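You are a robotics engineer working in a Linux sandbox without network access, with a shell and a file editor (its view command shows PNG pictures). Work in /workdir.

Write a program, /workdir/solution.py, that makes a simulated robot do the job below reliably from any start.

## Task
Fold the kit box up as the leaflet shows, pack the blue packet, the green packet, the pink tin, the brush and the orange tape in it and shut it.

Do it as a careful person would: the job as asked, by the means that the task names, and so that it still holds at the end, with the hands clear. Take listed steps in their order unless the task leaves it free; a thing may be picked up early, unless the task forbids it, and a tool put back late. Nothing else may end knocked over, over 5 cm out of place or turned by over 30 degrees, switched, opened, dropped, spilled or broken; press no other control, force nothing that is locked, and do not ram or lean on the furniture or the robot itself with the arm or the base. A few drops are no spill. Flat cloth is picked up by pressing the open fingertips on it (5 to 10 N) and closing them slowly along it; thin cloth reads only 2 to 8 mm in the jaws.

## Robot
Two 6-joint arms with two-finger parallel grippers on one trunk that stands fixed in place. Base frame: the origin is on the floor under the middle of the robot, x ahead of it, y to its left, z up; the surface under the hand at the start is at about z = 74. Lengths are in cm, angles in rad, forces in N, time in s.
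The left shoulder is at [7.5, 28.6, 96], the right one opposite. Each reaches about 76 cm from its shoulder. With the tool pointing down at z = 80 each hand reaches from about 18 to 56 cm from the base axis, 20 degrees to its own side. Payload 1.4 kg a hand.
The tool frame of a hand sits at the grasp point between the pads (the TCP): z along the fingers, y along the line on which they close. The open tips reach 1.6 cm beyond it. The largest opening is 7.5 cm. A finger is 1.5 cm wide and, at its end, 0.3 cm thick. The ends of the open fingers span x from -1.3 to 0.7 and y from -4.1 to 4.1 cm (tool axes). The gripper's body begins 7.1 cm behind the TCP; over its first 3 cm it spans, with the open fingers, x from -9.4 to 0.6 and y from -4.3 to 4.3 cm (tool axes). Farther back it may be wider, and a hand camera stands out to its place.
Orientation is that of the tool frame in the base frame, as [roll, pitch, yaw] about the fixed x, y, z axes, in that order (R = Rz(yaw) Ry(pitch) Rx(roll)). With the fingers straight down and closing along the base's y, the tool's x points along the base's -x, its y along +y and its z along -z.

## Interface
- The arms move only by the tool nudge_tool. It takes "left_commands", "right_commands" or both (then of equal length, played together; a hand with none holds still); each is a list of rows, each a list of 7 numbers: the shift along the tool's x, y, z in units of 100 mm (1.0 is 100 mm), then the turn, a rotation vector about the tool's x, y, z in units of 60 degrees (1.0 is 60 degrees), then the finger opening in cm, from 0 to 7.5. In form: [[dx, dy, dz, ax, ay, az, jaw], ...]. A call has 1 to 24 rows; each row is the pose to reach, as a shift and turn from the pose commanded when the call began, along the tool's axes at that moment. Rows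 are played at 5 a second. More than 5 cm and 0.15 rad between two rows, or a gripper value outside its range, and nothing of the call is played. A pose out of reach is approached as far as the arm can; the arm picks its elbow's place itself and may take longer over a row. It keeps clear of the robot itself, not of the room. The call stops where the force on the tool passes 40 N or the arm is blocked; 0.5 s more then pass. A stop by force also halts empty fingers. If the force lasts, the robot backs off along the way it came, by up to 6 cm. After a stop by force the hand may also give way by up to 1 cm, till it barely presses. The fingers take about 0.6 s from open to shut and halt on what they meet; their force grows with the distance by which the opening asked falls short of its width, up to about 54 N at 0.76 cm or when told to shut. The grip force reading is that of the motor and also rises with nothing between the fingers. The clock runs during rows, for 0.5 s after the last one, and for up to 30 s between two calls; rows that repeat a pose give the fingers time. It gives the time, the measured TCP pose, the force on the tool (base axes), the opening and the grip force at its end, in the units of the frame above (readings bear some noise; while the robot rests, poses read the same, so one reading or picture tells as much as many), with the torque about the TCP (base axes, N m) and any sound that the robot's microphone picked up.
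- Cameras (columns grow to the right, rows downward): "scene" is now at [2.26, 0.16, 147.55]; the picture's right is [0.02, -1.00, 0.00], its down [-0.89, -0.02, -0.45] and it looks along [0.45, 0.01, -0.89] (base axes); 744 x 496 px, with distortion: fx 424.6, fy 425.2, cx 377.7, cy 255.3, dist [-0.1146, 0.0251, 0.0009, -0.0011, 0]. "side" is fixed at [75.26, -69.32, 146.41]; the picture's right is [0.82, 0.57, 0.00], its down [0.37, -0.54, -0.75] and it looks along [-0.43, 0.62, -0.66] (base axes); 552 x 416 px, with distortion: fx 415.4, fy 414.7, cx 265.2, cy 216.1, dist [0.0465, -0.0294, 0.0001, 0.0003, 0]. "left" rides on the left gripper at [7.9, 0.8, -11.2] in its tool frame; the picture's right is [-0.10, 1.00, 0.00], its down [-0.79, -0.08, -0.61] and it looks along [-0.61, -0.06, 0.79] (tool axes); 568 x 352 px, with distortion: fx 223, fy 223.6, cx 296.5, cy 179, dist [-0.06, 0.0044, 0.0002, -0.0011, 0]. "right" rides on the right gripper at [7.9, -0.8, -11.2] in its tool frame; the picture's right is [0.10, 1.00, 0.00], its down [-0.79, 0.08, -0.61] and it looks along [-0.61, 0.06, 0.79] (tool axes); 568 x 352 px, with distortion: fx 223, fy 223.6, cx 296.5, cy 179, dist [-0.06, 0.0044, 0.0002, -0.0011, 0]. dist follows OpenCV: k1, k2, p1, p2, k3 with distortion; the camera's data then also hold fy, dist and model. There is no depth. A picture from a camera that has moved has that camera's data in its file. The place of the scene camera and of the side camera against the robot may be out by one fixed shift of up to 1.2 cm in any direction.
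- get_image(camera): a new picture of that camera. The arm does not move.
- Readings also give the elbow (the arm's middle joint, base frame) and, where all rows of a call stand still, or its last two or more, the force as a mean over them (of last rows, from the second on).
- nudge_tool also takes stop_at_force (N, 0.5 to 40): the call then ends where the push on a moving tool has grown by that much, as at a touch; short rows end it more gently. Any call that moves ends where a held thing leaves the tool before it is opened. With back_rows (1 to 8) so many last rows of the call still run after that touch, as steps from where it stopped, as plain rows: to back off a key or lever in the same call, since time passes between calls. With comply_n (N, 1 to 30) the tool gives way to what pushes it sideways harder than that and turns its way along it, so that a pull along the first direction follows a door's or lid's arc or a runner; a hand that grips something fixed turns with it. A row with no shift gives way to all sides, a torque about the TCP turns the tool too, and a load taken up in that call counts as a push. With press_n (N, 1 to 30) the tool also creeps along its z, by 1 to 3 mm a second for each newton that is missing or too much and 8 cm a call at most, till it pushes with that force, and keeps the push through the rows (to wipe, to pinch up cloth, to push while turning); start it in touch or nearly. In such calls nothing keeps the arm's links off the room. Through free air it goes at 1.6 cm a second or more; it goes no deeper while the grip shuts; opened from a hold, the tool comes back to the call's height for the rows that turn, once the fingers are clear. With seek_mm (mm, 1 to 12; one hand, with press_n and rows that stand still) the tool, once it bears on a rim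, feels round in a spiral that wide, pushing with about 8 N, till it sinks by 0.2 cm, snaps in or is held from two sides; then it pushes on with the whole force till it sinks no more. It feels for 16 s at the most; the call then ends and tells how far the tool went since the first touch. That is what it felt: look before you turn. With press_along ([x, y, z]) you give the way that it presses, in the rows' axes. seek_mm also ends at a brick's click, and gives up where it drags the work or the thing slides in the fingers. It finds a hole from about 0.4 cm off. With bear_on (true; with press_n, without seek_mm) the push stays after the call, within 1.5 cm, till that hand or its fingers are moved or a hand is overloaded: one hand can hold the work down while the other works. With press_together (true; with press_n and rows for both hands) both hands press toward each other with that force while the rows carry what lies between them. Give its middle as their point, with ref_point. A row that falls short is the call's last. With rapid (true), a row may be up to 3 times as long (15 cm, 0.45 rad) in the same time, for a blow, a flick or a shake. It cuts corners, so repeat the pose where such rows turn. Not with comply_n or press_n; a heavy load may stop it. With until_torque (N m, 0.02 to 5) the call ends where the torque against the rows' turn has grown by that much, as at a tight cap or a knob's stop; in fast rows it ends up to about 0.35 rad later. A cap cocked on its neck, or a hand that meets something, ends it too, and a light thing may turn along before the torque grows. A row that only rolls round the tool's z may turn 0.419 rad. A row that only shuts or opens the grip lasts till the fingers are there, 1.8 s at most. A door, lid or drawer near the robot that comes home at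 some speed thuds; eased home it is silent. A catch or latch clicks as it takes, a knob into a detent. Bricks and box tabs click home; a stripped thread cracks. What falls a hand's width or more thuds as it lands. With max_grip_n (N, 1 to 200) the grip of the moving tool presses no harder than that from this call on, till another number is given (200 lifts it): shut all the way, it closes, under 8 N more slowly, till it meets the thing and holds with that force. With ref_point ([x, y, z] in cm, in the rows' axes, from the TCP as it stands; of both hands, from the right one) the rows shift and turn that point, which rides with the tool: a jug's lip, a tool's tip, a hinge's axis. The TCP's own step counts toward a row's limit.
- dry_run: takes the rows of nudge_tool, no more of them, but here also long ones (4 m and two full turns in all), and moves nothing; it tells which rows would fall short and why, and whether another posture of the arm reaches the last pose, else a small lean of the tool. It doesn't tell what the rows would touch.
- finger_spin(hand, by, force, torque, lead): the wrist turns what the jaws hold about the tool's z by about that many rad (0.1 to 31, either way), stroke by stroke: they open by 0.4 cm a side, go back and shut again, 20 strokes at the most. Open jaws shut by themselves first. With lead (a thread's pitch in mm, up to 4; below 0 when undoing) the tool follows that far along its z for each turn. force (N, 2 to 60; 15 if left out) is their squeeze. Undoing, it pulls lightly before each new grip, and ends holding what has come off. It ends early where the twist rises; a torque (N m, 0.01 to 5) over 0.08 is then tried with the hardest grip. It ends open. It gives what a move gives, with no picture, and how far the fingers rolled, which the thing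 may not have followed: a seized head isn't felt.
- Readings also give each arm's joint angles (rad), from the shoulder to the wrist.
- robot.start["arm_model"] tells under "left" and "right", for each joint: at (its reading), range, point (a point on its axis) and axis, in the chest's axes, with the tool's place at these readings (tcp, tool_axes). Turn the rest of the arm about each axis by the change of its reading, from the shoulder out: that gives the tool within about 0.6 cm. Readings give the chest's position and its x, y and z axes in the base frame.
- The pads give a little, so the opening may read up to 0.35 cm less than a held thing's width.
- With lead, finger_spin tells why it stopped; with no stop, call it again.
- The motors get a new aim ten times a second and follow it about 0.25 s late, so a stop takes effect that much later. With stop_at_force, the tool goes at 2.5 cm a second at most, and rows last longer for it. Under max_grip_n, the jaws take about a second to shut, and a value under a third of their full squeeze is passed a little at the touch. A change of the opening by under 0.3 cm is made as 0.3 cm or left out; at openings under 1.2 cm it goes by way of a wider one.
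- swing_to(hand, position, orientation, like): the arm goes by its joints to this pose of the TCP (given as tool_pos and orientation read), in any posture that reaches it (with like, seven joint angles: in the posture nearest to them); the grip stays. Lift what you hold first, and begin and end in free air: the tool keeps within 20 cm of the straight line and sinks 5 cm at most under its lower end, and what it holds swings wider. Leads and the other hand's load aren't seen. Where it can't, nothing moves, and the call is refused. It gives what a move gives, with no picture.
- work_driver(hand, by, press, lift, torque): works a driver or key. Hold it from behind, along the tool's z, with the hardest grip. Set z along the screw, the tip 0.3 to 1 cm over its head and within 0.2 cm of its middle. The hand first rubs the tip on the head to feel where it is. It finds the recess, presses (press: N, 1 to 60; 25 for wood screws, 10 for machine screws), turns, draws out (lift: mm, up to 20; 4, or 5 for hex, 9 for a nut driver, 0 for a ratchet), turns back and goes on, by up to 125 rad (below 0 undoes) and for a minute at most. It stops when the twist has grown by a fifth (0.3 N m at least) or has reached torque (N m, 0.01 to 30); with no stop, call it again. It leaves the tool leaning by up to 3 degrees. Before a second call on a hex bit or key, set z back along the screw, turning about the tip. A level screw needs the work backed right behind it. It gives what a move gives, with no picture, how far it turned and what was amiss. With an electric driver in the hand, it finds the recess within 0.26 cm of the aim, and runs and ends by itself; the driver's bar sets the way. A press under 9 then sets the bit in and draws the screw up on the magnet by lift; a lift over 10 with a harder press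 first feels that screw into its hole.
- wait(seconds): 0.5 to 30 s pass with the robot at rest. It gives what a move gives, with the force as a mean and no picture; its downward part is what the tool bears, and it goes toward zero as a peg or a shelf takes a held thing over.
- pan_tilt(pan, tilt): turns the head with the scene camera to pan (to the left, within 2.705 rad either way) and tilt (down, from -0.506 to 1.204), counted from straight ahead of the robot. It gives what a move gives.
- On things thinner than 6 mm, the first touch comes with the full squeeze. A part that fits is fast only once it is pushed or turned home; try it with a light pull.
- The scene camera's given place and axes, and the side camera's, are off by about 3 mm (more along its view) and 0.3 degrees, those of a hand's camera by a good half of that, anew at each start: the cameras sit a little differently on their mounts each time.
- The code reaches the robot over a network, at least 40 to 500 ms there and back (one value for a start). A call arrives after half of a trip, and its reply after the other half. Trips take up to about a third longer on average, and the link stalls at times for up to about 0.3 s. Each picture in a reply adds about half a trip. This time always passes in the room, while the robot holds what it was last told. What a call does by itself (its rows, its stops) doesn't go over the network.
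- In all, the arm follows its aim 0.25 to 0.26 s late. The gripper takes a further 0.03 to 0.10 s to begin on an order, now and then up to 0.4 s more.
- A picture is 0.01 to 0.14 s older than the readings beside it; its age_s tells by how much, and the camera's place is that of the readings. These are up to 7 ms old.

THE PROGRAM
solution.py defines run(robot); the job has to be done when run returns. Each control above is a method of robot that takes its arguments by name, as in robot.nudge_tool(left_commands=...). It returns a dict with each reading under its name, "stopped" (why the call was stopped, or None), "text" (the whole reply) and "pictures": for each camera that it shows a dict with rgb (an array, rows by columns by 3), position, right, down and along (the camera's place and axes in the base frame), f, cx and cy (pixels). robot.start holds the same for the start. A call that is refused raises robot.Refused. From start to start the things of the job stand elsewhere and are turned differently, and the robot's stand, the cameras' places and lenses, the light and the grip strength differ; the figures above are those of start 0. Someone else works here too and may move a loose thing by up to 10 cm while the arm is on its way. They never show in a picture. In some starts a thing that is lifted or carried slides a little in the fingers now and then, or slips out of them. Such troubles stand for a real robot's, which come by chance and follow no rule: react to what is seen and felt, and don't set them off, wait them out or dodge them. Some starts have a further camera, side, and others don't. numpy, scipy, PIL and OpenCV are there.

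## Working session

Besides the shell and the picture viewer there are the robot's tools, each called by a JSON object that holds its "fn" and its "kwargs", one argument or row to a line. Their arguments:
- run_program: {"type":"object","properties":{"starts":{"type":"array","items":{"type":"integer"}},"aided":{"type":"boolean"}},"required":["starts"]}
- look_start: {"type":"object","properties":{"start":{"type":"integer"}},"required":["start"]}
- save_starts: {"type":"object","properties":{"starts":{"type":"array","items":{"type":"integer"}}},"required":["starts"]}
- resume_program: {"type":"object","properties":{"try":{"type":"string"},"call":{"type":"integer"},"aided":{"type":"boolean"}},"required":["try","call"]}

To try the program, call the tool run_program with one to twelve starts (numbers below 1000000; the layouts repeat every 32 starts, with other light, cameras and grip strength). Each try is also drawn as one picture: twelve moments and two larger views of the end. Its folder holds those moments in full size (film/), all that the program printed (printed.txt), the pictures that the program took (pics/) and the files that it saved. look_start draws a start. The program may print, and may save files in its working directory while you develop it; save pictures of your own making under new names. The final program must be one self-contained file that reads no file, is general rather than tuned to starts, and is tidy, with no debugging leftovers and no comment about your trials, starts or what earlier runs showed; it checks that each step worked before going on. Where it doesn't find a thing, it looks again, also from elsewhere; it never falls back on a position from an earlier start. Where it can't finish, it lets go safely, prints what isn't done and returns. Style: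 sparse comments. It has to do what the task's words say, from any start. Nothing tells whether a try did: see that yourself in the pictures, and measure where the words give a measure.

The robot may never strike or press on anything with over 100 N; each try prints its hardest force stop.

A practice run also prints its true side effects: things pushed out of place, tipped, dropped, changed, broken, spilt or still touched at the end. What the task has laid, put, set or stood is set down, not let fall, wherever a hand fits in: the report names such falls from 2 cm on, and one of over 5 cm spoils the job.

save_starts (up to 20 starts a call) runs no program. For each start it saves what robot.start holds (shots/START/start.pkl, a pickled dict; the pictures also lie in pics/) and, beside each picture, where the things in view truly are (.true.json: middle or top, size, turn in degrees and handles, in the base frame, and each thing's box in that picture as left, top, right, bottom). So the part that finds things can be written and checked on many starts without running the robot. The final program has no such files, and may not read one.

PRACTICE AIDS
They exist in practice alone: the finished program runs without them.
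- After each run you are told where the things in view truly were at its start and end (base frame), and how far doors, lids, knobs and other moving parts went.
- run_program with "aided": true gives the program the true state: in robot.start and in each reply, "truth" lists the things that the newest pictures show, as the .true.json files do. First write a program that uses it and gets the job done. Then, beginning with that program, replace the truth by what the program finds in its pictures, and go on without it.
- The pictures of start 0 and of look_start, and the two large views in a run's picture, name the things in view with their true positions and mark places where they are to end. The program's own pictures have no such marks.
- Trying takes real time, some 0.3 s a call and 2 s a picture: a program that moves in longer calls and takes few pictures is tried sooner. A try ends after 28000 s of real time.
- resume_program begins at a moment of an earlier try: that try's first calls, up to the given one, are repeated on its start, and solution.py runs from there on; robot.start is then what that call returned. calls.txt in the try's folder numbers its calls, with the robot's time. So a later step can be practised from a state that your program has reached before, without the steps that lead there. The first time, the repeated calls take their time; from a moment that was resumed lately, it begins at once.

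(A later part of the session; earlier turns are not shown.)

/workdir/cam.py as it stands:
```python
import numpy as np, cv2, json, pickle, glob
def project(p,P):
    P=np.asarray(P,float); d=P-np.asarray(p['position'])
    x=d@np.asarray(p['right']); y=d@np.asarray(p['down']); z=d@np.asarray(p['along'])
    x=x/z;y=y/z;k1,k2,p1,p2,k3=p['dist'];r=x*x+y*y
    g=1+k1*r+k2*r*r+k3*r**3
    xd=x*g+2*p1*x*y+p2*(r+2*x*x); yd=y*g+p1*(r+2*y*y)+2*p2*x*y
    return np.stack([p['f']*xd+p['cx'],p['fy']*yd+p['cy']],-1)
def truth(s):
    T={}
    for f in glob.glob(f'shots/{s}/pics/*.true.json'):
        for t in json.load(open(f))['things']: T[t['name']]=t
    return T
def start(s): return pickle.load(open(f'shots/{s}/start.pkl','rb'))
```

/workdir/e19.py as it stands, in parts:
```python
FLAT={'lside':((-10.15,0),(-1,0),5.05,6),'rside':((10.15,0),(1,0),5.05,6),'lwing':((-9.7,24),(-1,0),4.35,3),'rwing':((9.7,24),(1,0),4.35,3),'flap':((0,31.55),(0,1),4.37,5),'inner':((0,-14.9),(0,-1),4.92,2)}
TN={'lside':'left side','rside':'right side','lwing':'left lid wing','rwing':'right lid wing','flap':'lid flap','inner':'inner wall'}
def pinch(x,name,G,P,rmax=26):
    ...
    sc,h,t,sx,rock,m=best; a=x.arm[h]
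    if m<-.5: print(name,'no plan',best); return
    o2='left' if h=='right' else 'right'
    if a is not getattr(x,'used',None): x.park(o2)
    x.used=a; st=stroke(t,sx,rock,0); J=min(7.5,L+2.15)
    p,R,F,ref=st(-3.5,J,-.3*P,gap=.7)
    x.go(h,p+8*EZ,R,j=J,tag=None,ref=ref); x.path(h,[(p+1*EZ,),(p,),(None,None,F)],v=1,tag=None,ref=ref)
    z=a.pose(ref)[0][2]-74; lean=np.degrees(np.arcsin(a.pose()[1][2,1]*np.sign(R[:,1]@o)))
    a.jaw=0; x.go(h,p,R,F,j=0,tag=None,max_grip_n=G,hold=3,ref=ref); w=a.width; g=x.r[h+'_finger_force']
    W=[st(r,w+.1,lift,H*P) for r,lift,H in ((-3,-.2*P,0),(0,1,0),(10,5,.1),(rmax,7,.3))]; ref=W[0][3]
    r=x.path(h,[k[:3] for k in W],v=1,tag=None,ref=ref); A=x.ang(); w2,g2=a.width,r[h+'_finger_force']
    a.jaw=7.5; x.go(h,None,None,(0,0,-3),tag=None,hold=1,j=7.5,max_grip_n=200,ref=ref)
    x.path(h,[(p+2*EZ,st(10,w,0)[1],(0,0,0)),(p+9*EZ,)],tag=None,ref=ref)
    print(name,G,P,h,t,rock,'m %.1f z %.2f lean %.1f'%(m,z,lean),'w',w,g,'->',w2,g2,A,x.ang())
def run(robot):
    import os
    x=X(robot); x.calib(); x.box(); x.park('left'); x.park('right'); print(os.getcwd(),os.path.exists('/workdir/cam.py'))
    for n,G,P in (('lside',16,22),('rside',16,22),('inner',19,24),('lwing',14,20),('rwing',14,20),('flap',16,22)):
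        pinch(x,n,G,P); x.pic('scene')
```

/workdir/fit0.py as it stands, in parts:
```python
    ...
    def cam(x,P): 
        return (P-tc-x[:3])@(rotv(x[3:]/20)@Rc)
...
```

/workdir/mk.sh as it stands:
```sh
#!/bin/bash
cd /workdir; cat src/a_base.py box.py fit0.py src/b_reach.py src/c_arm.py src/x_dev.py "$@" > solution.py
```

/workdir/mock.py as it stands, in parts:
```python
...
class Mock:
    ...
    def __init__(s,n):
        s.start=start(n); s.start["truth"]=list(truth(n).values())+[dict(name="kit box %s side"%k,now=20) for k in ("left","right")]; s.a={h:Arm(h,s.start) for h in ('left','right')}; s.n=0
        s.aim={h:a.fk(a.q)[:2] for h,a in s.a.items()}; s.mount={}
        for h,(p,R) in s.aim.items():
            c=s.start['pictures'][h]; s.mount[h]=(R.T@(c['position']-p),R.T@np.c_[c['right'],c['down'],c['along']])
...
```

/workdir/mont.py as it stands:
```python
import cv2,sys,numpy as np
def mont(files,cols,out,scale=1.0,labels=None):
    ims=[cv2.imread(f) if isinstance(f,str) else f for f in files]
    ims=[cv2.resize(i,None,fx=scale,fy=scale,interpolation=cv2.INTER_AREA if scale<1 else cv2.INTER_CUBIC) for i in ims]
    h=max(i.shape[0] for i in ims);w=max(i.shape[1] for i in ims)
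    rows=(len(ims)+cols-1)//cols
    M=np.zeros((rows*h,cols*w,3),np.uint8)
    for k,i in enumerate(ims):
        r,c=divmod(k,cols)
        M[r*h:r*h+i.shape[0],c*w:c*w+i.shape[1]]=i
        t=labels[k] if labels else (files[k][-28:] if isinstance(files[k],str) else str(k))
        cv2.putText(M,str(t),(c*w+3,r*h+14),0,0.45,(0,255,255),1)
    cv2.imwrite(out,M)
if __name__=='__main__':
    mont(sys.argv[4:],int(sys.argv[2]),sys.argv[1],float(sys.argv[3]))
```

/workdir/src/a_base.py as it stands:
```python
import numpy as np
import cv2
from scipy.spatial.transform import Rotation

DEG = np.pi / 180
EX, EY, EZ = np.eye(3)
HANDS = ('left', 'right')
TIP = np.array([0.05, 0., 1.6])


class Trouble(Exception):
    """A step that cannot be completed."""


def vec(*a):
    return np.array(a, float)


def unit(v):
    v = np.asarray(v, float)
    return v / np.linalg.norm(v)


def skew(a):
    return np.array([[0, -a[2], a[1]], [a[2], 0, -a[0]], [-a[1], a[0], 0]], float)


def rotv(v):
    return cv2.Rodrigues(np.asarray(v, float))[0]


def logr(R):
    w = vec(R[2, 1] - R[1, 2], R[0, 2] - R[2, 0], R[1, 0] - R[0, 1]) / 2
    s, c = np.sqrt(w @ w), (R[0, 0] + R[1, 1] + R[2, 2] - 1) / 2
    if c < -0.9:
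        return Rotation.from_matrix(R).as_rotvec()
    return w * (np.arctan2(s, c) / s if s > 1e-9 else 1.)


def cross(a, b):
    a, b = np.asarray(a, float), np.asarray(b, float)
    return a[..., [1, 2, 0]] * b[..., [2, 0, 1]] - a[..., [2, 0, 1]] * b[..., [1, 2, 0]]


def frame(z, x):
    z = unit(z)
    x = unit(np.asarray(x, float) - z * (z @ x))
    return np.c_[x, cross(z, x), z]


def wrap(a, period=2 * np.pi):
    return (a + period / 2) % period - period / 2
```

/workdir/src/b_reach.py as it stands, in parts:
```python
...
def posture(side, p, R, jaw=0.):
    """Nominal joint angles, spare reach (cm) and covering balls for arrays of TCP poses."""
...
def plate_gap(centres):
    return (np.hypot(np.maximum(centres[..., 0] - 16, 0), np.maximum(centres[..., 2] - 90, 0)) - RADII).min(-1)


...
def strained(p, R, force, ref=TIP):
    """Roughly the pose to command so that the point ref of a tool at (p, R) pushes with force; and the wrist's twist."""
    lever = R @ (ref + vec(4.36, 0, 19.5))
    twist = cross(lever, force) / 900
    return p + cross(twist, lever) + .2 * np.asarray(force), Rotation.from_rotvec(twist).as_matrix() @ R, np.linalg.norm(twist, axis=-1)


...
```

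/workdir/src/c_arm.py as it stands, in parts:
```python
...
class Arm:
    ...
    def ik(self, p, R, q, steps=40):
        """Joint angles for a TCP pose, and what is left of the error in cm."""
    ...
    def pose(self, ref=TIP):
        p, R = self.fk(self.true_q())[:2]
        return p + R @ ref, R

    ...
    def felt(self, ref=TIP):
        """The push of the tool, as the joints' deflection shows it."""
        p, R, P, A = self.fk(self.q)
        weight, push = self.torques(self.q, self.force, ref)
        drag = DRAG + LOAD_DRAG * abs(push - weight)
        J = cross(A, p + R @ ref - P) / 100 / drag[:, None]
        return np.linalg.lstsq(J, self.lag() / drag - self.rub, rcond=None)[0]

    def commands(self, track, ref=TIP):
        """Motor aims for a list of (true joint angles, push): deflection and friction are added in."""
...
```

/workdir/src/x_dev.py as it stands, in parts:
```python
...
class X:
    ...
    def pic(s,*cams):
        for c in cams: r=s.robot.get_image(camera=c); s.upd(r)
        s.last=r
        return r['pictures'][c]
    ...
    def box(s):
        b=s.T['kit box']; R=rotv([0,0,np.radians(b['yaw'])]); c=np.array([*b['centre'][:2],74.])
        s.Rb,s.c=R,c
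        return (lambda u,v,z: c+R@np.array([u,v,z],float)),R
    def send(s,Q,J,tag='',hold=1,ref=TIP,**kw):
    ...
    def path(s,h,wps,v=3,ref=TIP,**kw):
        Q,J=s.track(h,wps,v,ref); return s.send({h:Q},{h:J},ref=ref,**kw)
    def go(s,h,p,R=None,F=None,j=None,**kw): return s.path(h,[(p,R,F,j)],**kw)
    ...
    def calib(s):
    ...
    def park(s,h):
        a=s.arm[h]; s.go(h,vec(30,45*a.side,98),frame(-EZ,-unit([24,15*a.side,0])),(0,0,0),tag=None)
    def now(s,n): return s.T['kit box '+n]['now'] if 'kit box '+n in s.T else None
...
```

```bash
cd /workdir; cat > e20.py <<'E'
FLAT={'lside':((-10.15,0),(-1,0),5.05,7),'rside':((10.15,0),(1,0),5.05,7),'lwing':((-9.7,24.5),(-1,0),4.35,3.5),'rwing':((9.7,24.5),(1,0),4.35,3.5),'flap':((0,31.55),(0,1),4.37,5),'inner':((0,-14.9),(0,-1),4.92,2)}
TN={'lside':'left side','rside':'right side','lwing':'left lid wing','rwing':'right lid wing','flap':'lid flap','inner':'inner wall'}
HULL=np.array([[x,y*s,z,r,k*s] for s in (1,-1) for x,y,z,r,k in ((-9.4,4.3,-7.1,0,0),(.6,4.3,-7.1,0,0),(-8,2.8,-5.8,0,.5),(.7,2.8,-5.8,0,.5))]+[[7.9,0,-11.2,2.8,0],[-4.4,0,-16.7,4,0]])
def floor_gap(p,R,jaw):
    return ((p[...,None,:]+(HULL[:,:3]+jaw*HULL[:,4:]*EY)@np.swapaxes(R,-1,-2))[...,2]-HULL[:,3]).min(-1)-74
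def margins(side,W):
    p=np.array([w[0] for w in W]); R=np.array([w[1] for w in W]); F=np.array([w[2][:3] for w in W]); j=np.array([w[3] for w in W])
    M=[]
    for k in range(len(W)):
        pc,Rc,tw=strained(p[k]-R[k]@TIP,R[k],F[k]); q,sp,c=posture(side,np.array([p[k]-R[k]@TIP,pc]),np.array([R[k],Rc]),j[k])
        M+=[sp.min()-1,plate_gap(c).min(),(.22-tw)*40,floor_gap(p[k]-R[k]@TIP,R[k],j[k])*2,c[0,-4:,2].min()-79]
        if k: M.append((1.2-abs(q[0]-ql).max())*5)
        ql=q[0]
    return np.array(M)
def hinge(x,name):
    B,Rb=x.box(); hp,o,L,half=FLAT[name]; o=Rb@vec(*o,0); return B(*hp,.15),o,cross(o,EZ),L,half
def choose(x,half,make,rocks,hands=HANDS):
    best=None
    for h in hands:
        for t in np.linspace(-half,half,5):
            for sx in (1,-1):
                for k in rocks:
                    M=margins(x.arm[h].side,make(t,sx,k)); sc=np.exp(-M).sum()+.01*abs(t)+.01*abs(k)
                    if best is None or sc<best[0]: best=sc,h,t,sx,k,M.min()
    return best
def use(x,h,W,j):
    o2='left' if h=='right' else 'right'
    if getattr(x,'used',None)!=h: x.park(o2)
    x.used=h; a=x.arm[h]; p,R=W; th0=x.way[h][0]; q=posture(a.side,p-R@TIP,R)[0]; th,e=a.ik(p-R@TIP,R,q)
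    n=int(abs(th-th0).max()/.1)+1; T=[(th0+(th-th0)*k/n,np.zeros(6)) for k in range(1,n+1)]; x.way[h]=(th,)
    x.send({h:a.commands(T)},{h:[j]*n},tag=None)
def pinch(x,name,G,P,rmax=30):
    H,o,e,L,half=hinge(x,name); J=min(7.5,L+2.3); w=J-.8
    def st(t,sx,k,r,w,M,P,gap=0):
        R=rotv(e*r*DEG)@rotv(o*k*DEG)@frame(-EZ,sx*e); so=np.sign(R[:,1]@o); ref=vec(.7 if R[2,0]<0 else -.6,-so*(w/2+.2),1.6)
        d=R@(ref-TIP); F=-EZ*P
        return H+.15*EZ+e*t+o*(L+gap-w-.2)-d,R,np.r_[F,e*M+cross(d,F)],w
    mk=lambda t,sx,k:[st(t,sx,k,r,w,M,p) for r,M,p in ((-3,-.2*P*w,P),(0,5,P),(12,32,P),(rmax,40,min(P,7/np.sin(rmax*DEG))))]
    sc,h,t,sx,k,m=choose(x,half,mk,range(-35,36,7)); a=x.arm[h]
    if m<-.3: print(name,'no plan',h,t,k,m); return
    p,R,F,_=st(t,sx,k,-3.5,J,-.3*P*J,P,gap=.6)
    use(x,h,(p+7*EZ,R),J); x.path(h,[(p+1*EZ,),(p,),(None,None,F)],v=1,tag=None)
    z=a.pose()[0][2]-p[2]; lean=np.degrees(np.arcsin(a.pose()[1][2,1]*np.sign(R[:,1]@o)))
    a.jaw=0; x.go(h,p,R,F,j=0,tag=None,max_grip_n=G,hold=3); w=a.width; g=x.r[h+'_finger_force']
    W=mk(t,sx,k); r=x.path(h,[s[:3] for s in W],v=1.5,tag=None); A=x.ang(); w2,g2=a.width,r[h+'_finger_force']; l2=np.degrees(np.arcsin(a.pose()[1][2,1]*np.sign(R[:,1]@o)))
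    a.jaw=7.5; x.go(h,None,None,(0,0,-3),tag=None,hold=1,j=7.5,max_grip_n=200)
    x.path(h,[(W[-1][0]+2*EZ,None,(0,0,0)),(p+9*EZ,R)],tag=None)
    print('pinch',name,G,P,h,t,k,'m %.1f z %.2f lean %.1f %.1f'%(m,z,lean,l2),'w',w,g,'->',w2,g2,A,x.ang())
def roll(x,name,th0):
    H,o,e,L,half=hinge(x,name); th0*=DEG
    def mk(t,sx,k,lam,top):
        rot=lambda r:rotv(e*r*DEG)@rotv(o*k*DEG)@frame(-EZ,sx*e)
        up=lambda r:rotv(e*r*DEG)@EZ; out=lambda r:rotv(e*r*DEG)@o
        edge=lambda th,h=0:H+h*EZ+e*t+L*(o*np.cos(th)+EZ*np.sin(th))
        cor=.65*abs(np.sin(k*DEG)); d=min(3.3,(L*np.sin(th0)+.15-.3*np.sin(lam*DEG))/np.cos(lam*DEG)-cor)
        beta=max(0,(90-lam)*DEG-th0); J=min(7.5,(d+cor)*np.tan(beta)+2.2); R=rot(-lam)
        tip=edge(th0)-up(-lam)*d; at=lambda J,gap:tip+o*gap-out(-lam)*J/2
        touch=-3*EZ*(d<3.2); Z=np.zeros(3)
        W=[(at(J,1.)+EZ*(d+3),R,Z,J),(at(J,1.),R,touch,J),(at(J,-.3),R,touch,J),(at(J-2,-.3),R,touch,J-2)]
        for r in [-lam]+[r for r in (0,20,40) if -lam<r<top]+[top]:
            p=edge((90+r)*DEG,.6*(r<top))-up(r)*d; F=-EZ*3
            W.append((p,rot(r),np.r_[F,e*30+cross(H+e*t-p,F)],0))
        return W
    for lam,top in ((30,60),(25,60),(20,60),(25,50),(20,45),(15,45),(10,45),(0,45)):
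        lam=min(lam,max(0,85-th0/DEG))
        sc,h,t,sx,k,m=choose(x,half,lambda *a:mk(*a,lam,top),range(-35,36,7))
        if m>0: break
    else: print(name,'no plan',h,t,k,m); return
    W=mk(t,sx,k,lam,top); a=x.arm[h]; use(x,h,W[0][:2],W[0][3])
    x.path(h,W[1:4],v=1,tag=None); A0=x.ang(); a.jaw=0; x.go(h,None,j=0,tag=None,hold=2,max_grip_n=200); A1=x.ang(); w1=a.width
    x.path(h,W[4:5],v=1,tag=None); A2=x.ang(); w2=a.width; x.pic('scene')
    x.path(h,W[5:],v=1.5,tag=None); A3=x.ang(); w3=a.width; f=a.felt(); x.pic('scene')
    p,R=[w for w in W[4:] if abs(w[1][2,1])<.4][-1][:2]; p,R=W[-3][:2] if top>50 else W[-2][:2]
    x.path(h,[(*W[-2][:2],(0,0,0),0),(p,R,None,0)],v=1.5,tag=None); x.path(h,[(p,R,None,4),(p-6*R[:,2],)],tag=None); x.go(h,p+10*EZ,tag=None)
    print('roll',name,h,t,k,'lam',lam,top,'m %.1f'%m,A0,A1,w1,A2,w2,A3,w3,f,x.ang())
def ang(x,n):
    x.pic('scene'); v=x.last and {t['name']:t for t in x.last['truth']}.get('kit box '+TN[n]); 
    return x.now(TN[n]) or 0
def run(robot):
    import os
    x=X(robot); x.calib(); x.box(); x.park('left'); x.park('right'); print(os.getcwd(),os.path.exists('/workdir/cam.py'))
    for n in (('rside','lside') if x.c[0]>42 else ('rwing','flap','lwing')):
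        for i in range(5):
            A=ang(x,n)
            if A>70: break
            if A<6: pinch(x,n,*((13,17),(16,21))[i%2])
            else: roll(x,n,A)
E
./mk.sh e20.py; sed -i 's/now=20/now=float(os.environ.get("NOW",0))/; s/for k in ("left","right")\]/for k in ("left","right")]+[dict(name="kit box "+k,now=float(os.environ.get("NOW",0))) for k in ("lid flap","left lid wing","right lid wing")]/' mock.py; for s in 27 12; do for n in 0 10; do NOW=$n python3 mock.py $s 2>&1 | cut -c1-110 | uniq -w 22 | tail -12; done; done
```

```text
ok
cal left 4 [-0.5  -0.71  0.89 -0.46 -0.04 -0.04] [ 0.02 -0.02  0.03] 0.06
cal right 4 [ 1.21  0.67 -0.45 -0.95 -0.03  0.82] [-0.05  0.06 -0.03] 0.05
/workdir True
rside no plan left -7.0 -35 -0.34709506450824534
pinch lside 13 17 right 0.0 -7 m 2.0 z -3.40 lean 6.3 28.3 w 0.0 0.0 -> 0.0 0.0 {} {}
pinch lside 16 21 right 0.0 -7 m 2.0 z -3.89 lean 8.6 28.3 w 0.0 0.0 -> 0.0 0.0 {} {}
pinch lside 13 17 right 0.0 -7 m 2.0 z -3.39 lean 6.4 28.3 w 0.0 0.0 -> 0.0 0.0 {} {}
pinch lside 16 21 right 0.0 -7 m 2.0 z -3.89 lean 8.6 28.3 w 0.0 0.0 -> 0.0 0.0 {} {}
pinch lside 13 17 right 0.0 -7 m 2.0 z -3.39 lean 6.4 28.3 w 0.0 0.0 -> 0.0 0.0 {} {}
calls 38
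ok
cal left 4 [-0.5  -0.71  0.89 -0.46 -0.04 -0.04] [ 0.02 -0.02  0.03] 0.06
cal right 4 [ 1.21  0.67 -0.45 -0.95 -0.03  0.82] [-0.05  0.06 -0.03] 0.05
/workdir True
roll rside left -7.0 -35 lam 0 45 m 0.6 {'lside': 10.0, 'rside': 10.0, 'lid flap': 10.0, 'llid wing': 10.0, 'r
roll lside left 7.0 35 lam 25 50 m 0.6 {'lside': 10.0, 'rside': 10.0, 'lid flap': 10.0, 'llid wing': 10.0, 'rl
calls 87
pinch rwing 13 17 left 0.0 0 m 1.7 z -6.04 lean -8.0 16.4 w 0.0 0.0 -> 0.0 0.0 {} {}
pinch flap 13 17 left 0.0 -7 m 2.0 z -3.29 lean 0.3 27.4 w 0.0 0.0 -> 0.0 0.0 {} {}
pinch flap 16 21 left 0.0 -7 m 2.0 z -3.81 lean 1.5 27.4 w 0.0 0.0 -> 0.0 0.0 {} {}
pinch flap 13 17 left 0.0 -7 m 2.0 z -3.29 lean 0.3 27.4 w 0.0 0.0 -> 0.0 0.0 {} {}
pinch flap 16 21 left 0.0 -7 m 2.0 z -3.81 lean 1.5 27.4 w 0.0 0.0 -> 0.0 0.0 {} {}
pinch flap 13 17 left 0.0 -7 m 2.0 z -3.29 lean 0.3 27.4 w 0.0 0.0 -> 0.0 0.0 {} {}
pinch lwing 13 17 left 0.0 0 m 1.7 z -2.12 lean 4.1 27.1 w 0.0 0.0 -> 0.0 0.0 {} {}
pinch lwing 16 21 left 0.0 7 m 2.0 z -2.26 lean 7.1 27.0 w 0.0 0.0 -> 0.0 0.0 {} {}
pinch lwing 13 17 left 0.0 0 m 1.7 z -2.12 lean 4.1 27.1 w 0.0 0.0 -> 0.0 0.0 {} {}
pinch lwing 16 21 left 0.0 7 m 2.0 z -2.26 lean 7.1 27.0 w 0.0 0.0 -> 0.0 0.0 {} {}
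pinch lwing 13 17 left 0.0 0 m 1.7 z -2.12 lean 4.1 27.1 w 0.0 0.0 -> 0.0 0.0 {} {}
calls 101
gap short 98 62.6 0.2
roll lwing left 3.5 35 lam 25 50 m 0.3 {'lside': 10.0, 'rside': 10.0, 'lid flap': 10.0, 'llid wing': 10.0, 'rl
gap short 105 62.6 0.2
gap short 106 62.6 0.2
roll lwing left 3.5 35 lam 25 50 m 0.3 {'lside': 10.0, 'rside': 10.0, 'lid flap': 10.0, 'llid wing': 10.0, 'rl
gap short 113 62.6 0.2
gap short 114 62.6 0.2
roll lwing left 3.5 35 lam 25 50 m 0.3 {'lside': 10.0, 'rside': 10.0, 'lid flap': 10.0, 'llid wing': 10.0, 'rl
gap short 121 62.6 0.2
gap short 122 62.6 0.2
roll lwing left 3.5 35 lam 25 50 m 0.3 {'lside': 10.0, 'rside': 10.0, 'lid flap': 10.0, 'llid wing': 10.0, 'rl
calls 128
```

```bash
cd /workdir; sed -i "s/if x.c\[0\]>42 else/if x.c[0]<42 else/" e20.py; ./mk.sh e20.py; for s in 12 11; do for n in 0 10; do NOW=$n python3 mock.py $s 2>&1 | cut -c1-60 | sort -u -k1,2 | grep -v "^cal \|^ok\|^/work"; done; done
```

```text
calls 68
pinch lside 13 17 right 0.0 -7 m 2.0 z -2.88 lean 5.0 28.0 w
pinch rside 13 17 right 7.0 0 m 1.7 z -6.62 lean -8.1 15.7 w
calls 88
roll lside right 0.0 -35 lam 20 45 m 0.9 {'lside': 10.0, 'rs
roll rside right 3.5 35 lam 10 45 m 0.6 {'lside': 10.0, 'rsi
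calls 97
pinch flap 13 17 left 0.0 -7 m 2.0 z -3.63 lean 1.0 27.7 w 0
pinch lwing 13 17 left 0.0 0 m 1.7 z -2.53 lean 4.3 27.6 w 0
pinch rwing 13 17 left -3.5 0 m 1.7 z -6.34 lean -8.2 16.2 w
calls 127
roll flap left 0.0 -21 lam 30 60 m 3.0 {'lside': 10.0, 'rsid
roll lwing left -3.5 35 lam 20 45 m 2.7 {'lside': 10.0, 'rsi
roll rwing left 1.75 -35 lam 10 45 m 1.2 {'lside': 10.0, 'rs
```

{"fn": "run_program", "kwargs": {
  "starts": [12,11],
  "aided": true
}}

```text
start 12: the program ran to its end; ended at 144 s after 112 calls; force stops 0; side effects: none; picture: runs/033_start12/film.png
truly, at the start (base frame, cm): kit box middle [40.5, -7.0, 74.1], turned 1.0 degrees; blue packet middle [65.3, -30.3, 74.9], turned -83.0 degrees; kit box inside top [40.5, -6.9, 74.3], turned 1.0 degrees; green packet middle [30.5, -34.2, 74.9], turned -124.0 degrees; pink tin middle [51.6, -34.0, 74.8], turned 94.0 degrees; brush middle [43.1, 39.7, 74.9], turned -75.0 degrees; orange tape middle [44.0, 49.0, 74.9], turned 101.0 degrees; kit box lid flap middle [39.8, 26.7, 74.1], turned to 0.0 degrees (shut 90.0, open 0.0); clamp bar middle [55.0, -74.0, 74.5], turned 0.0 degrees; kit box left lid wing middle [28.3, 16.0, 74.1], turned to 0.0 degrees (shut 90.0, open 0.0); kit box inner wall middle [40.8, -24.5, 74.1], turned to -0.0 degrees (shut 90.0, open 0.0); kit box lid middle [40.0, 15.9, 74.1], turned to 0.0 degrees (shut 90.0, open 0.0); kit box wall top middle [40.7, -21.6, 74.1], turned to -0.0 degrees (shut 90.0, open 0.0); kit box left front ear middle [28.0, -19.0, 74.1], turned to -0.0 degrees (shut 90.0, open 0.0); kit box front wall middle [40.7, -18.7, 74.1], turned to -0.0 degrees (shut 90.0, open 0.0); kit box right lid wing middle [51.7,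 16.5, 74.1], turned to 0.0 degrees (shut 90.0, open 0.0)
truly, at the end (base frame, cm): kit box middle [32.5, -3.9, 74.1], turned -6.0 degrees; blue packet middle [65.3, -30.3, 74.9], turned -83.0 degrees; kit box inside top [32.5, -3.7, 74.3], turned -6.0 degrees; green packet middle [30.5, -34.2, 74.9], turned -124.0 degrees; pink tin middle [51.6, -34.0, 74.8], turned 94.0 degrees; brush middle [43.1, 39.7, 74.9], turned -75.0 degrees; orange tape middle [44.0, 49.0, 74.9], turned 101.0 degrees; kit box right side middle [45.1, -5.2, 74.5], turned to 8.6 degrees (shut 90.0, open 0.0); kit box right front ear middle [43.9, -16.8, 74.5], turned to -0.0 degrees (shut 90.0, open 0.0); kit box right back ear middle [46.2, 6.5, 74.5], turned to -0.0 degrees (shut 90.0, open 0.0); kit box front wall middle [31.3, -15.5, 74.2], turned to 0.3 degrees (shut 90.0, open 0.0); kit box wall top middle [31.0, -18.4, 74.2], turned to 0.3 degrees (shut 90.0, open 0.0); kit box back wall middle [33.6, 7.8, 74.1], turned to 0.0 degrees (shut 90.0, open 0.0); kit box inner wall middle [30.7, -21.2, 74.2], turned to -0.0 degrees (shut 90.0, open 0.0); kit box left side middle [19.8, -2.6, 74.2], turned to 0.0 degrees (shut 90.0, open 0.0); kit box right lid wing middle [46.5, 18.1, 74.2], turned to 0.1 degrees (shut 90.0, open 0.0)
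truly, parts that move: kit box lid flap turns from 90 (shut) to 0 (open) degrees: 0 at the start, 0 to 0 on the way, 0 at the end; kit box left lid wing turns from 90 (shut) to 0 (open) degrees: 0 at the start, 0 to 0 on the way, 0 at the end; kit box inner wall turns from 90 (shut) to 0 (open) degrees: -0 at the start, -0 to -0 on the way, -0 at the end; kit box lid turns from 90 (shut) to 0 (open) degrees: 0 at the start, 0 to 0 on the way, 0 at the end; kit box wall top turns from 90 (shut) to 0 (open) degrees: -0 at the start, -0 to 0.3 on the way, 0.3 at the end; kit box left front ear turns from 90 (shut) to 0 (open) degrees: -0 at the start, -0 to -0 on the way, 0 at the end; kit box front wall turns from 90 (shut) to 0 (open) degrees: -0 at the start, -0 to 0.4 on the way, 0.3 at the end; kit box right lid wing turns from 90 (shut) to 0 (open) degrees: 0 at the start, 0 to 0.1 on the way, 0.1 at the end
every row is in reach
cal left 4 [ 1.4  -1.94  1.64 -2.76  2.39 -0.13] [-0.09 -0.15 -0.03] 0.06
cal right 4 [-0.46 -0.17 -0.15 -0.14 -0.31  1.88] [ 0.1   0.04 -0.01] 0.03
/workdir/runs/033_start12 True
pinch rside 13 17 right 7.0 0 m 1.7 z -0.03 lean -3.5 29.5 w 5.99 10.1 -> 3.46 0.1 {'rside': 2.5} {'rside': 2.5}
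pinch rside 16 21 right 7.0 0 m 1.7 z -0.05 lean -3.3 29.9 w 6.1 13.4 -> 3.94 0.0 {'rside': 9.4} {'rside': 9.4}
roll rside right 3.5 35 lam 10 45 m 1.2 {'rside': 8.6} {'rside': 9.1} 0.0 {'rside': 9.2} 0.0 {'rside': 9.2} 0.0 [0.26 0.14 0.24] {'rside': 9.2}
roll rside right 0.0 28 lam 20 60 m 0.5 {'rside': 8.6} {'rside': 8.9} 0.0 {'rside': 9.1} 0.0 {'rside': 9.1} 0.0 [ 1.86  1.66 -2.28] {'rside': 9.1}
roll rside right 0.0 35 lam 20 60 m 0.2 {'rside': 7.8} {'rside': 7.2} 0.0 {'rside': 8.6} 0.0 {'rside': 8.6} 0.0 [-2.2  -1.04  3.51] {'rside': 8.6}
lside no plan right 7.0 7 -1.4831307136442788
lside no plan right 7.0 7 -1.5050466372169566
lside no plan right 7.0 7 -1.4831307136442788
lside no plan right 7.0 7 -1.5050466372169566
lside no plan right 7.0 7 -1.4831307136442788

start 11: the program ran to its end; ended at 211 s after 170 calls; force stops 0; side effects: none; picture: runs/033_start11/film.png
truly, at the start (base frame, cm): kit box middle [49.5, -1.9, 74.1], turned 13.0 degrees; blue packet middle [43.0, -38.9, 74.9], turned -87.0 degrees; kit box inside top [49.4, -1.8, 74.3], turned 13.0 degrees; green packet middle [61.7, -36.9, 74.9], turned 159.0 degrees; pink tin middle [64.7, -28.5, 74.8], turned -102.0 degrees; brush middle [54.5, 52.0, 74.9], turned 142.0 degrees; orange tape middle [69.8, 36.7, 74.9], turned -47.0 degrees; kit box lid flap middle [41.7, 30.9, 74.1], turned to 0.0 degrees (shut 90.0, open 0.0); kit box left lid wing middle [32.7, 18.0, 74.1], turned to 0.0 degrees (shut 90.0, open 0.0); kit box lid middle [44.2, 20.4, 74.1], turned to 0.0 degrees (shut 90.0, open 0.0); kit box right lid wing middle [55.5, 23.4, 74.1], turned to 0.0 degrees (shut 90.0, open 0.0); kit box left front ear middle [39.8, -16.3, 74.1], turned to -0.0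 degrees (shut 90.0, open 0.0)
truly, at the end (base frame, cm): kit box middle [48.9, -3.2, 74.2], turned 15.0 degrees; blue packet middle [43.0, -38.9, 74.9], turned -87.0 degrees; kit box inside top [48.9, -3.1, 74.3], turned 15.0 degrees; green packet middle [61.7, -36.9, 74.9], turned 159.0 degrees; pink tin middle [64.7, -28.5, 74.8], turned -102.0 degrees; brush middle [54.5, 52.0, 74.9], turned 142.0 degrees; orange tape middle [69.8, 36.7, 74.9], turned -47.0 degrees; kit box left lid wing middle [33.0, 16.6, 76.1], turned to 72.2 degrees (shut 90.0, open 0.0); kit box lid middle [43.1, 18.9, 74.1], turned to 0.0 degrees (shut 90.0, open 0.0); kit box lid flap middle [40.8, 27.7, 76.2], turned to 77.6 degrees (shut 90.0, open 0.0); kit box left back ear middle [33.7, 4.8, 74.2], turned to 0.2 degrees (shut 90.0, open 0.0); kit box back wall middle [45.9, 8.1, 74.2], turned to -0.0 degrees (shut 90.0, open 0.0); kit box right lid wing middle [52.8, 21.8, 76.1], turned to 77.9 degrees (shut 90.0, open 0.0); kit box left side middle [36.6, -6.5, 74.2], turned to 0.3 degrees (shut 90.0, open 0.0); kit box right back ear middle [58.2, 11.3, 74.2], turned to 0.1 degrees (shut 90.0, open 0.0); kit box right side middle [61.2, 0.0, 74.2], turned to 1.0 degrees (shut 90.0, open 0.0)
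truly, parts that move: kit box lid flap turns from 90 (shut) to 0 (open) degrees: 0 at the start, 0 to 150.2 on the way, 77.6 at the end; kit box left lid wing turns from 90 (shut) to 0 (open) degrees: 0 at the start, 0 to 138.7 on the way, 72.2 at the end; kit box lid turns from 90 (shut) to 0 (open) degrees: 0 at the start, -0.5 to 1.3 on the way, 0 at the end; kit box right lid wing turns from 90 (shut) to 0 (open) degrees: 0 at the start, 0 to 149 on the way, 77.9 at the end; kit box left front ear turns from 90 (shut) to 0 (open) degrees: -0 at the start, -0 to 0.1 on the way, 0.1 at the end; kit box left side turns from 90 (shut) to 0 (open) degrees: 0 at the start, 0 to 0.4 on the way, 0.3 at the end; kit box back wall turns from 90 (shut) to 0 (open) degrees: -0 at the start, -0.2 to 0.1 on the way, -0 at the end; kit box left back ear turns from 90 (shut) to 0 (open) degrees: 0 at the start, 0 to 0.2 on the way, 0.2 at the end
every row is in reach
cal left 4 [-1.05  0.85 -1.37  1.4  -1.09  1.37] [ 0.02  0.13 -0.06] 0.07
cal right 4 [-0.31 -1.79  1.36 -1.52 -0.98  1.83] [ 0.24  0.09 -0.07] 0.05
/workdir/runs/033_start11 True
pinch rwing 13 17 left -3.5 0 m 1.7 z -0.28 lean -3.7 29.2 w 5.05 12.5 -> 2.87 0.1 {'rlid wing': 5.5} {'rlid wing': 5.5}
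pinch rwing 16 21 left -3.5 -7 m 2.0 z -0.37 lean -3.1 30.4 w 5.29 9.7 -> 3.4 0.1 {'rlid wing': 11.2} {'rlid wing': 11.2}
roll rwing left 1.75 -35 lam 15 45 m 1.1 {'rlid wing': 10.7} {'rlid wing': 35.0} 0.62 {'rlid wing': 69.7, 'lid': 1.3} 0.22 {'rlid wing': 131.8} 0.22 [ 1.8  -0.03 -3.41] {'rlid wing': 68.8}
roll rwing left -3.5 -7 lam 16.200000000000003 60 m 1.4 {'rlid wing': 67.0} {'rlid wing': 73.3} 0.22 {'rlid wing': 74.4} 0.22 {'rlid wing': 149.0} 0.22 [ 0.97 -0.05 -1.81] {'rlid wing': 78.2}
pinch flap 13 17 left 0.0 -7 m 2.0 z -0.20 lean -2.0 30.1 w 6.1 8.9 -> 3.42 0.0 {'rlid wing': 78.1} {'rlid wing': 78.1}
pinch flap 16 21 left 0.0 -7 m 2.0 z -0.17 lean -2.6 30.8 w 5.54 13.4 -> 3.76 0.1 {'lid flap': 10.7, 'rlid wing': 78.0} {'lid flap': 10.7, 'rlid wing': 78.0}
roll flap left 0.0 -21 lam 30 60 m 2.9 {'lid flap': 9.4, 'rlid wing': 78.0} {'lid flap': 20.4, 'rlid wing': 78.0} 0.52 {'lid flap': 51.4, 'rlid wing': 78.0} 0.22 {'lid flap': 150.2, 'rlid wing': 78.0} 0.18 [-0.01  1.3  -3.14] {'lid flap': 77.8, 'rlid wing': 78.0}
pinch lwing 13 17 left 0.0 0 m 1.7 z -0.15 lean -3.1 29.6 w 5.48 15.0 -> 3.82 0.0 {'llid wing': 11.3, 'lid flap': 77.7, 'rlid wing': 77.9} {'llid wing': 11.3, 'lid flap': 77.6, 'rlid wing': 77.9}
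roll lwing left -3.5 21 lam 25 50 m 0.6 {'llid wing': 6.6, 'lid flap': 77.6, 'rlid wing': 77.9} {'llid wing': 21.3, 'lid flap': 77.6, 'rlid wing': 77.9} 0.67 {'llid wing': 59.4, 'lid flap': 77.6, 'rlid wing': 77.9} 0.22 {'llid wing': 138.7, 'lid flap': 77.6, 'rlid wing': 77.9} 0.18 [-1.36 -0.03 -2.46] {'llid wing': 72.2, 'lid flap': 77.6, 'rlid wing': 77.9, 'rside': 1.0}
```

```bash
cd /workdir; python3 mont.py v/a.png 3 0.7 $(for s in 0 4 5 10 17 21 24 30 31; do echo shots/$s/pics/000_scene.png; done); head -12 runs/033_start11/calls.txt | cut -c1-150; ls runs/033_start11/pics | head -30 | tr '\n' ' '
```

```text
1 0.1 s dry_run
2 3.5 s nudge_tool
3 3.5 s get_image
4 3.7 s get_image
5 3.8 s dry_run
6 6.9 s nudge_tool
7 6.9 s get_image
8 7.0 s get_image
9 7.2 s dry_run
10 11.8 s nudge_tool
11 11.8 s get_image
12 12.0 s get_image
000_left.json 000_left.png 000_right.json 000_right.png 000_scene.json 000_scene.png 000_side.json 000_side.png 003_left.json 003_left.png 004_right.json 004_right.png 008_left.json 008_left.png 009_right.json 009_right.png 012_left.json 012_left.png 013_right.json 013_right.png 017_left.json 017_left.png 018_right.json 018_right.png 024_scene.json 024_scene.png 042_scene.json 042_scene.png 061_scene.json 061_scene.png 
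```

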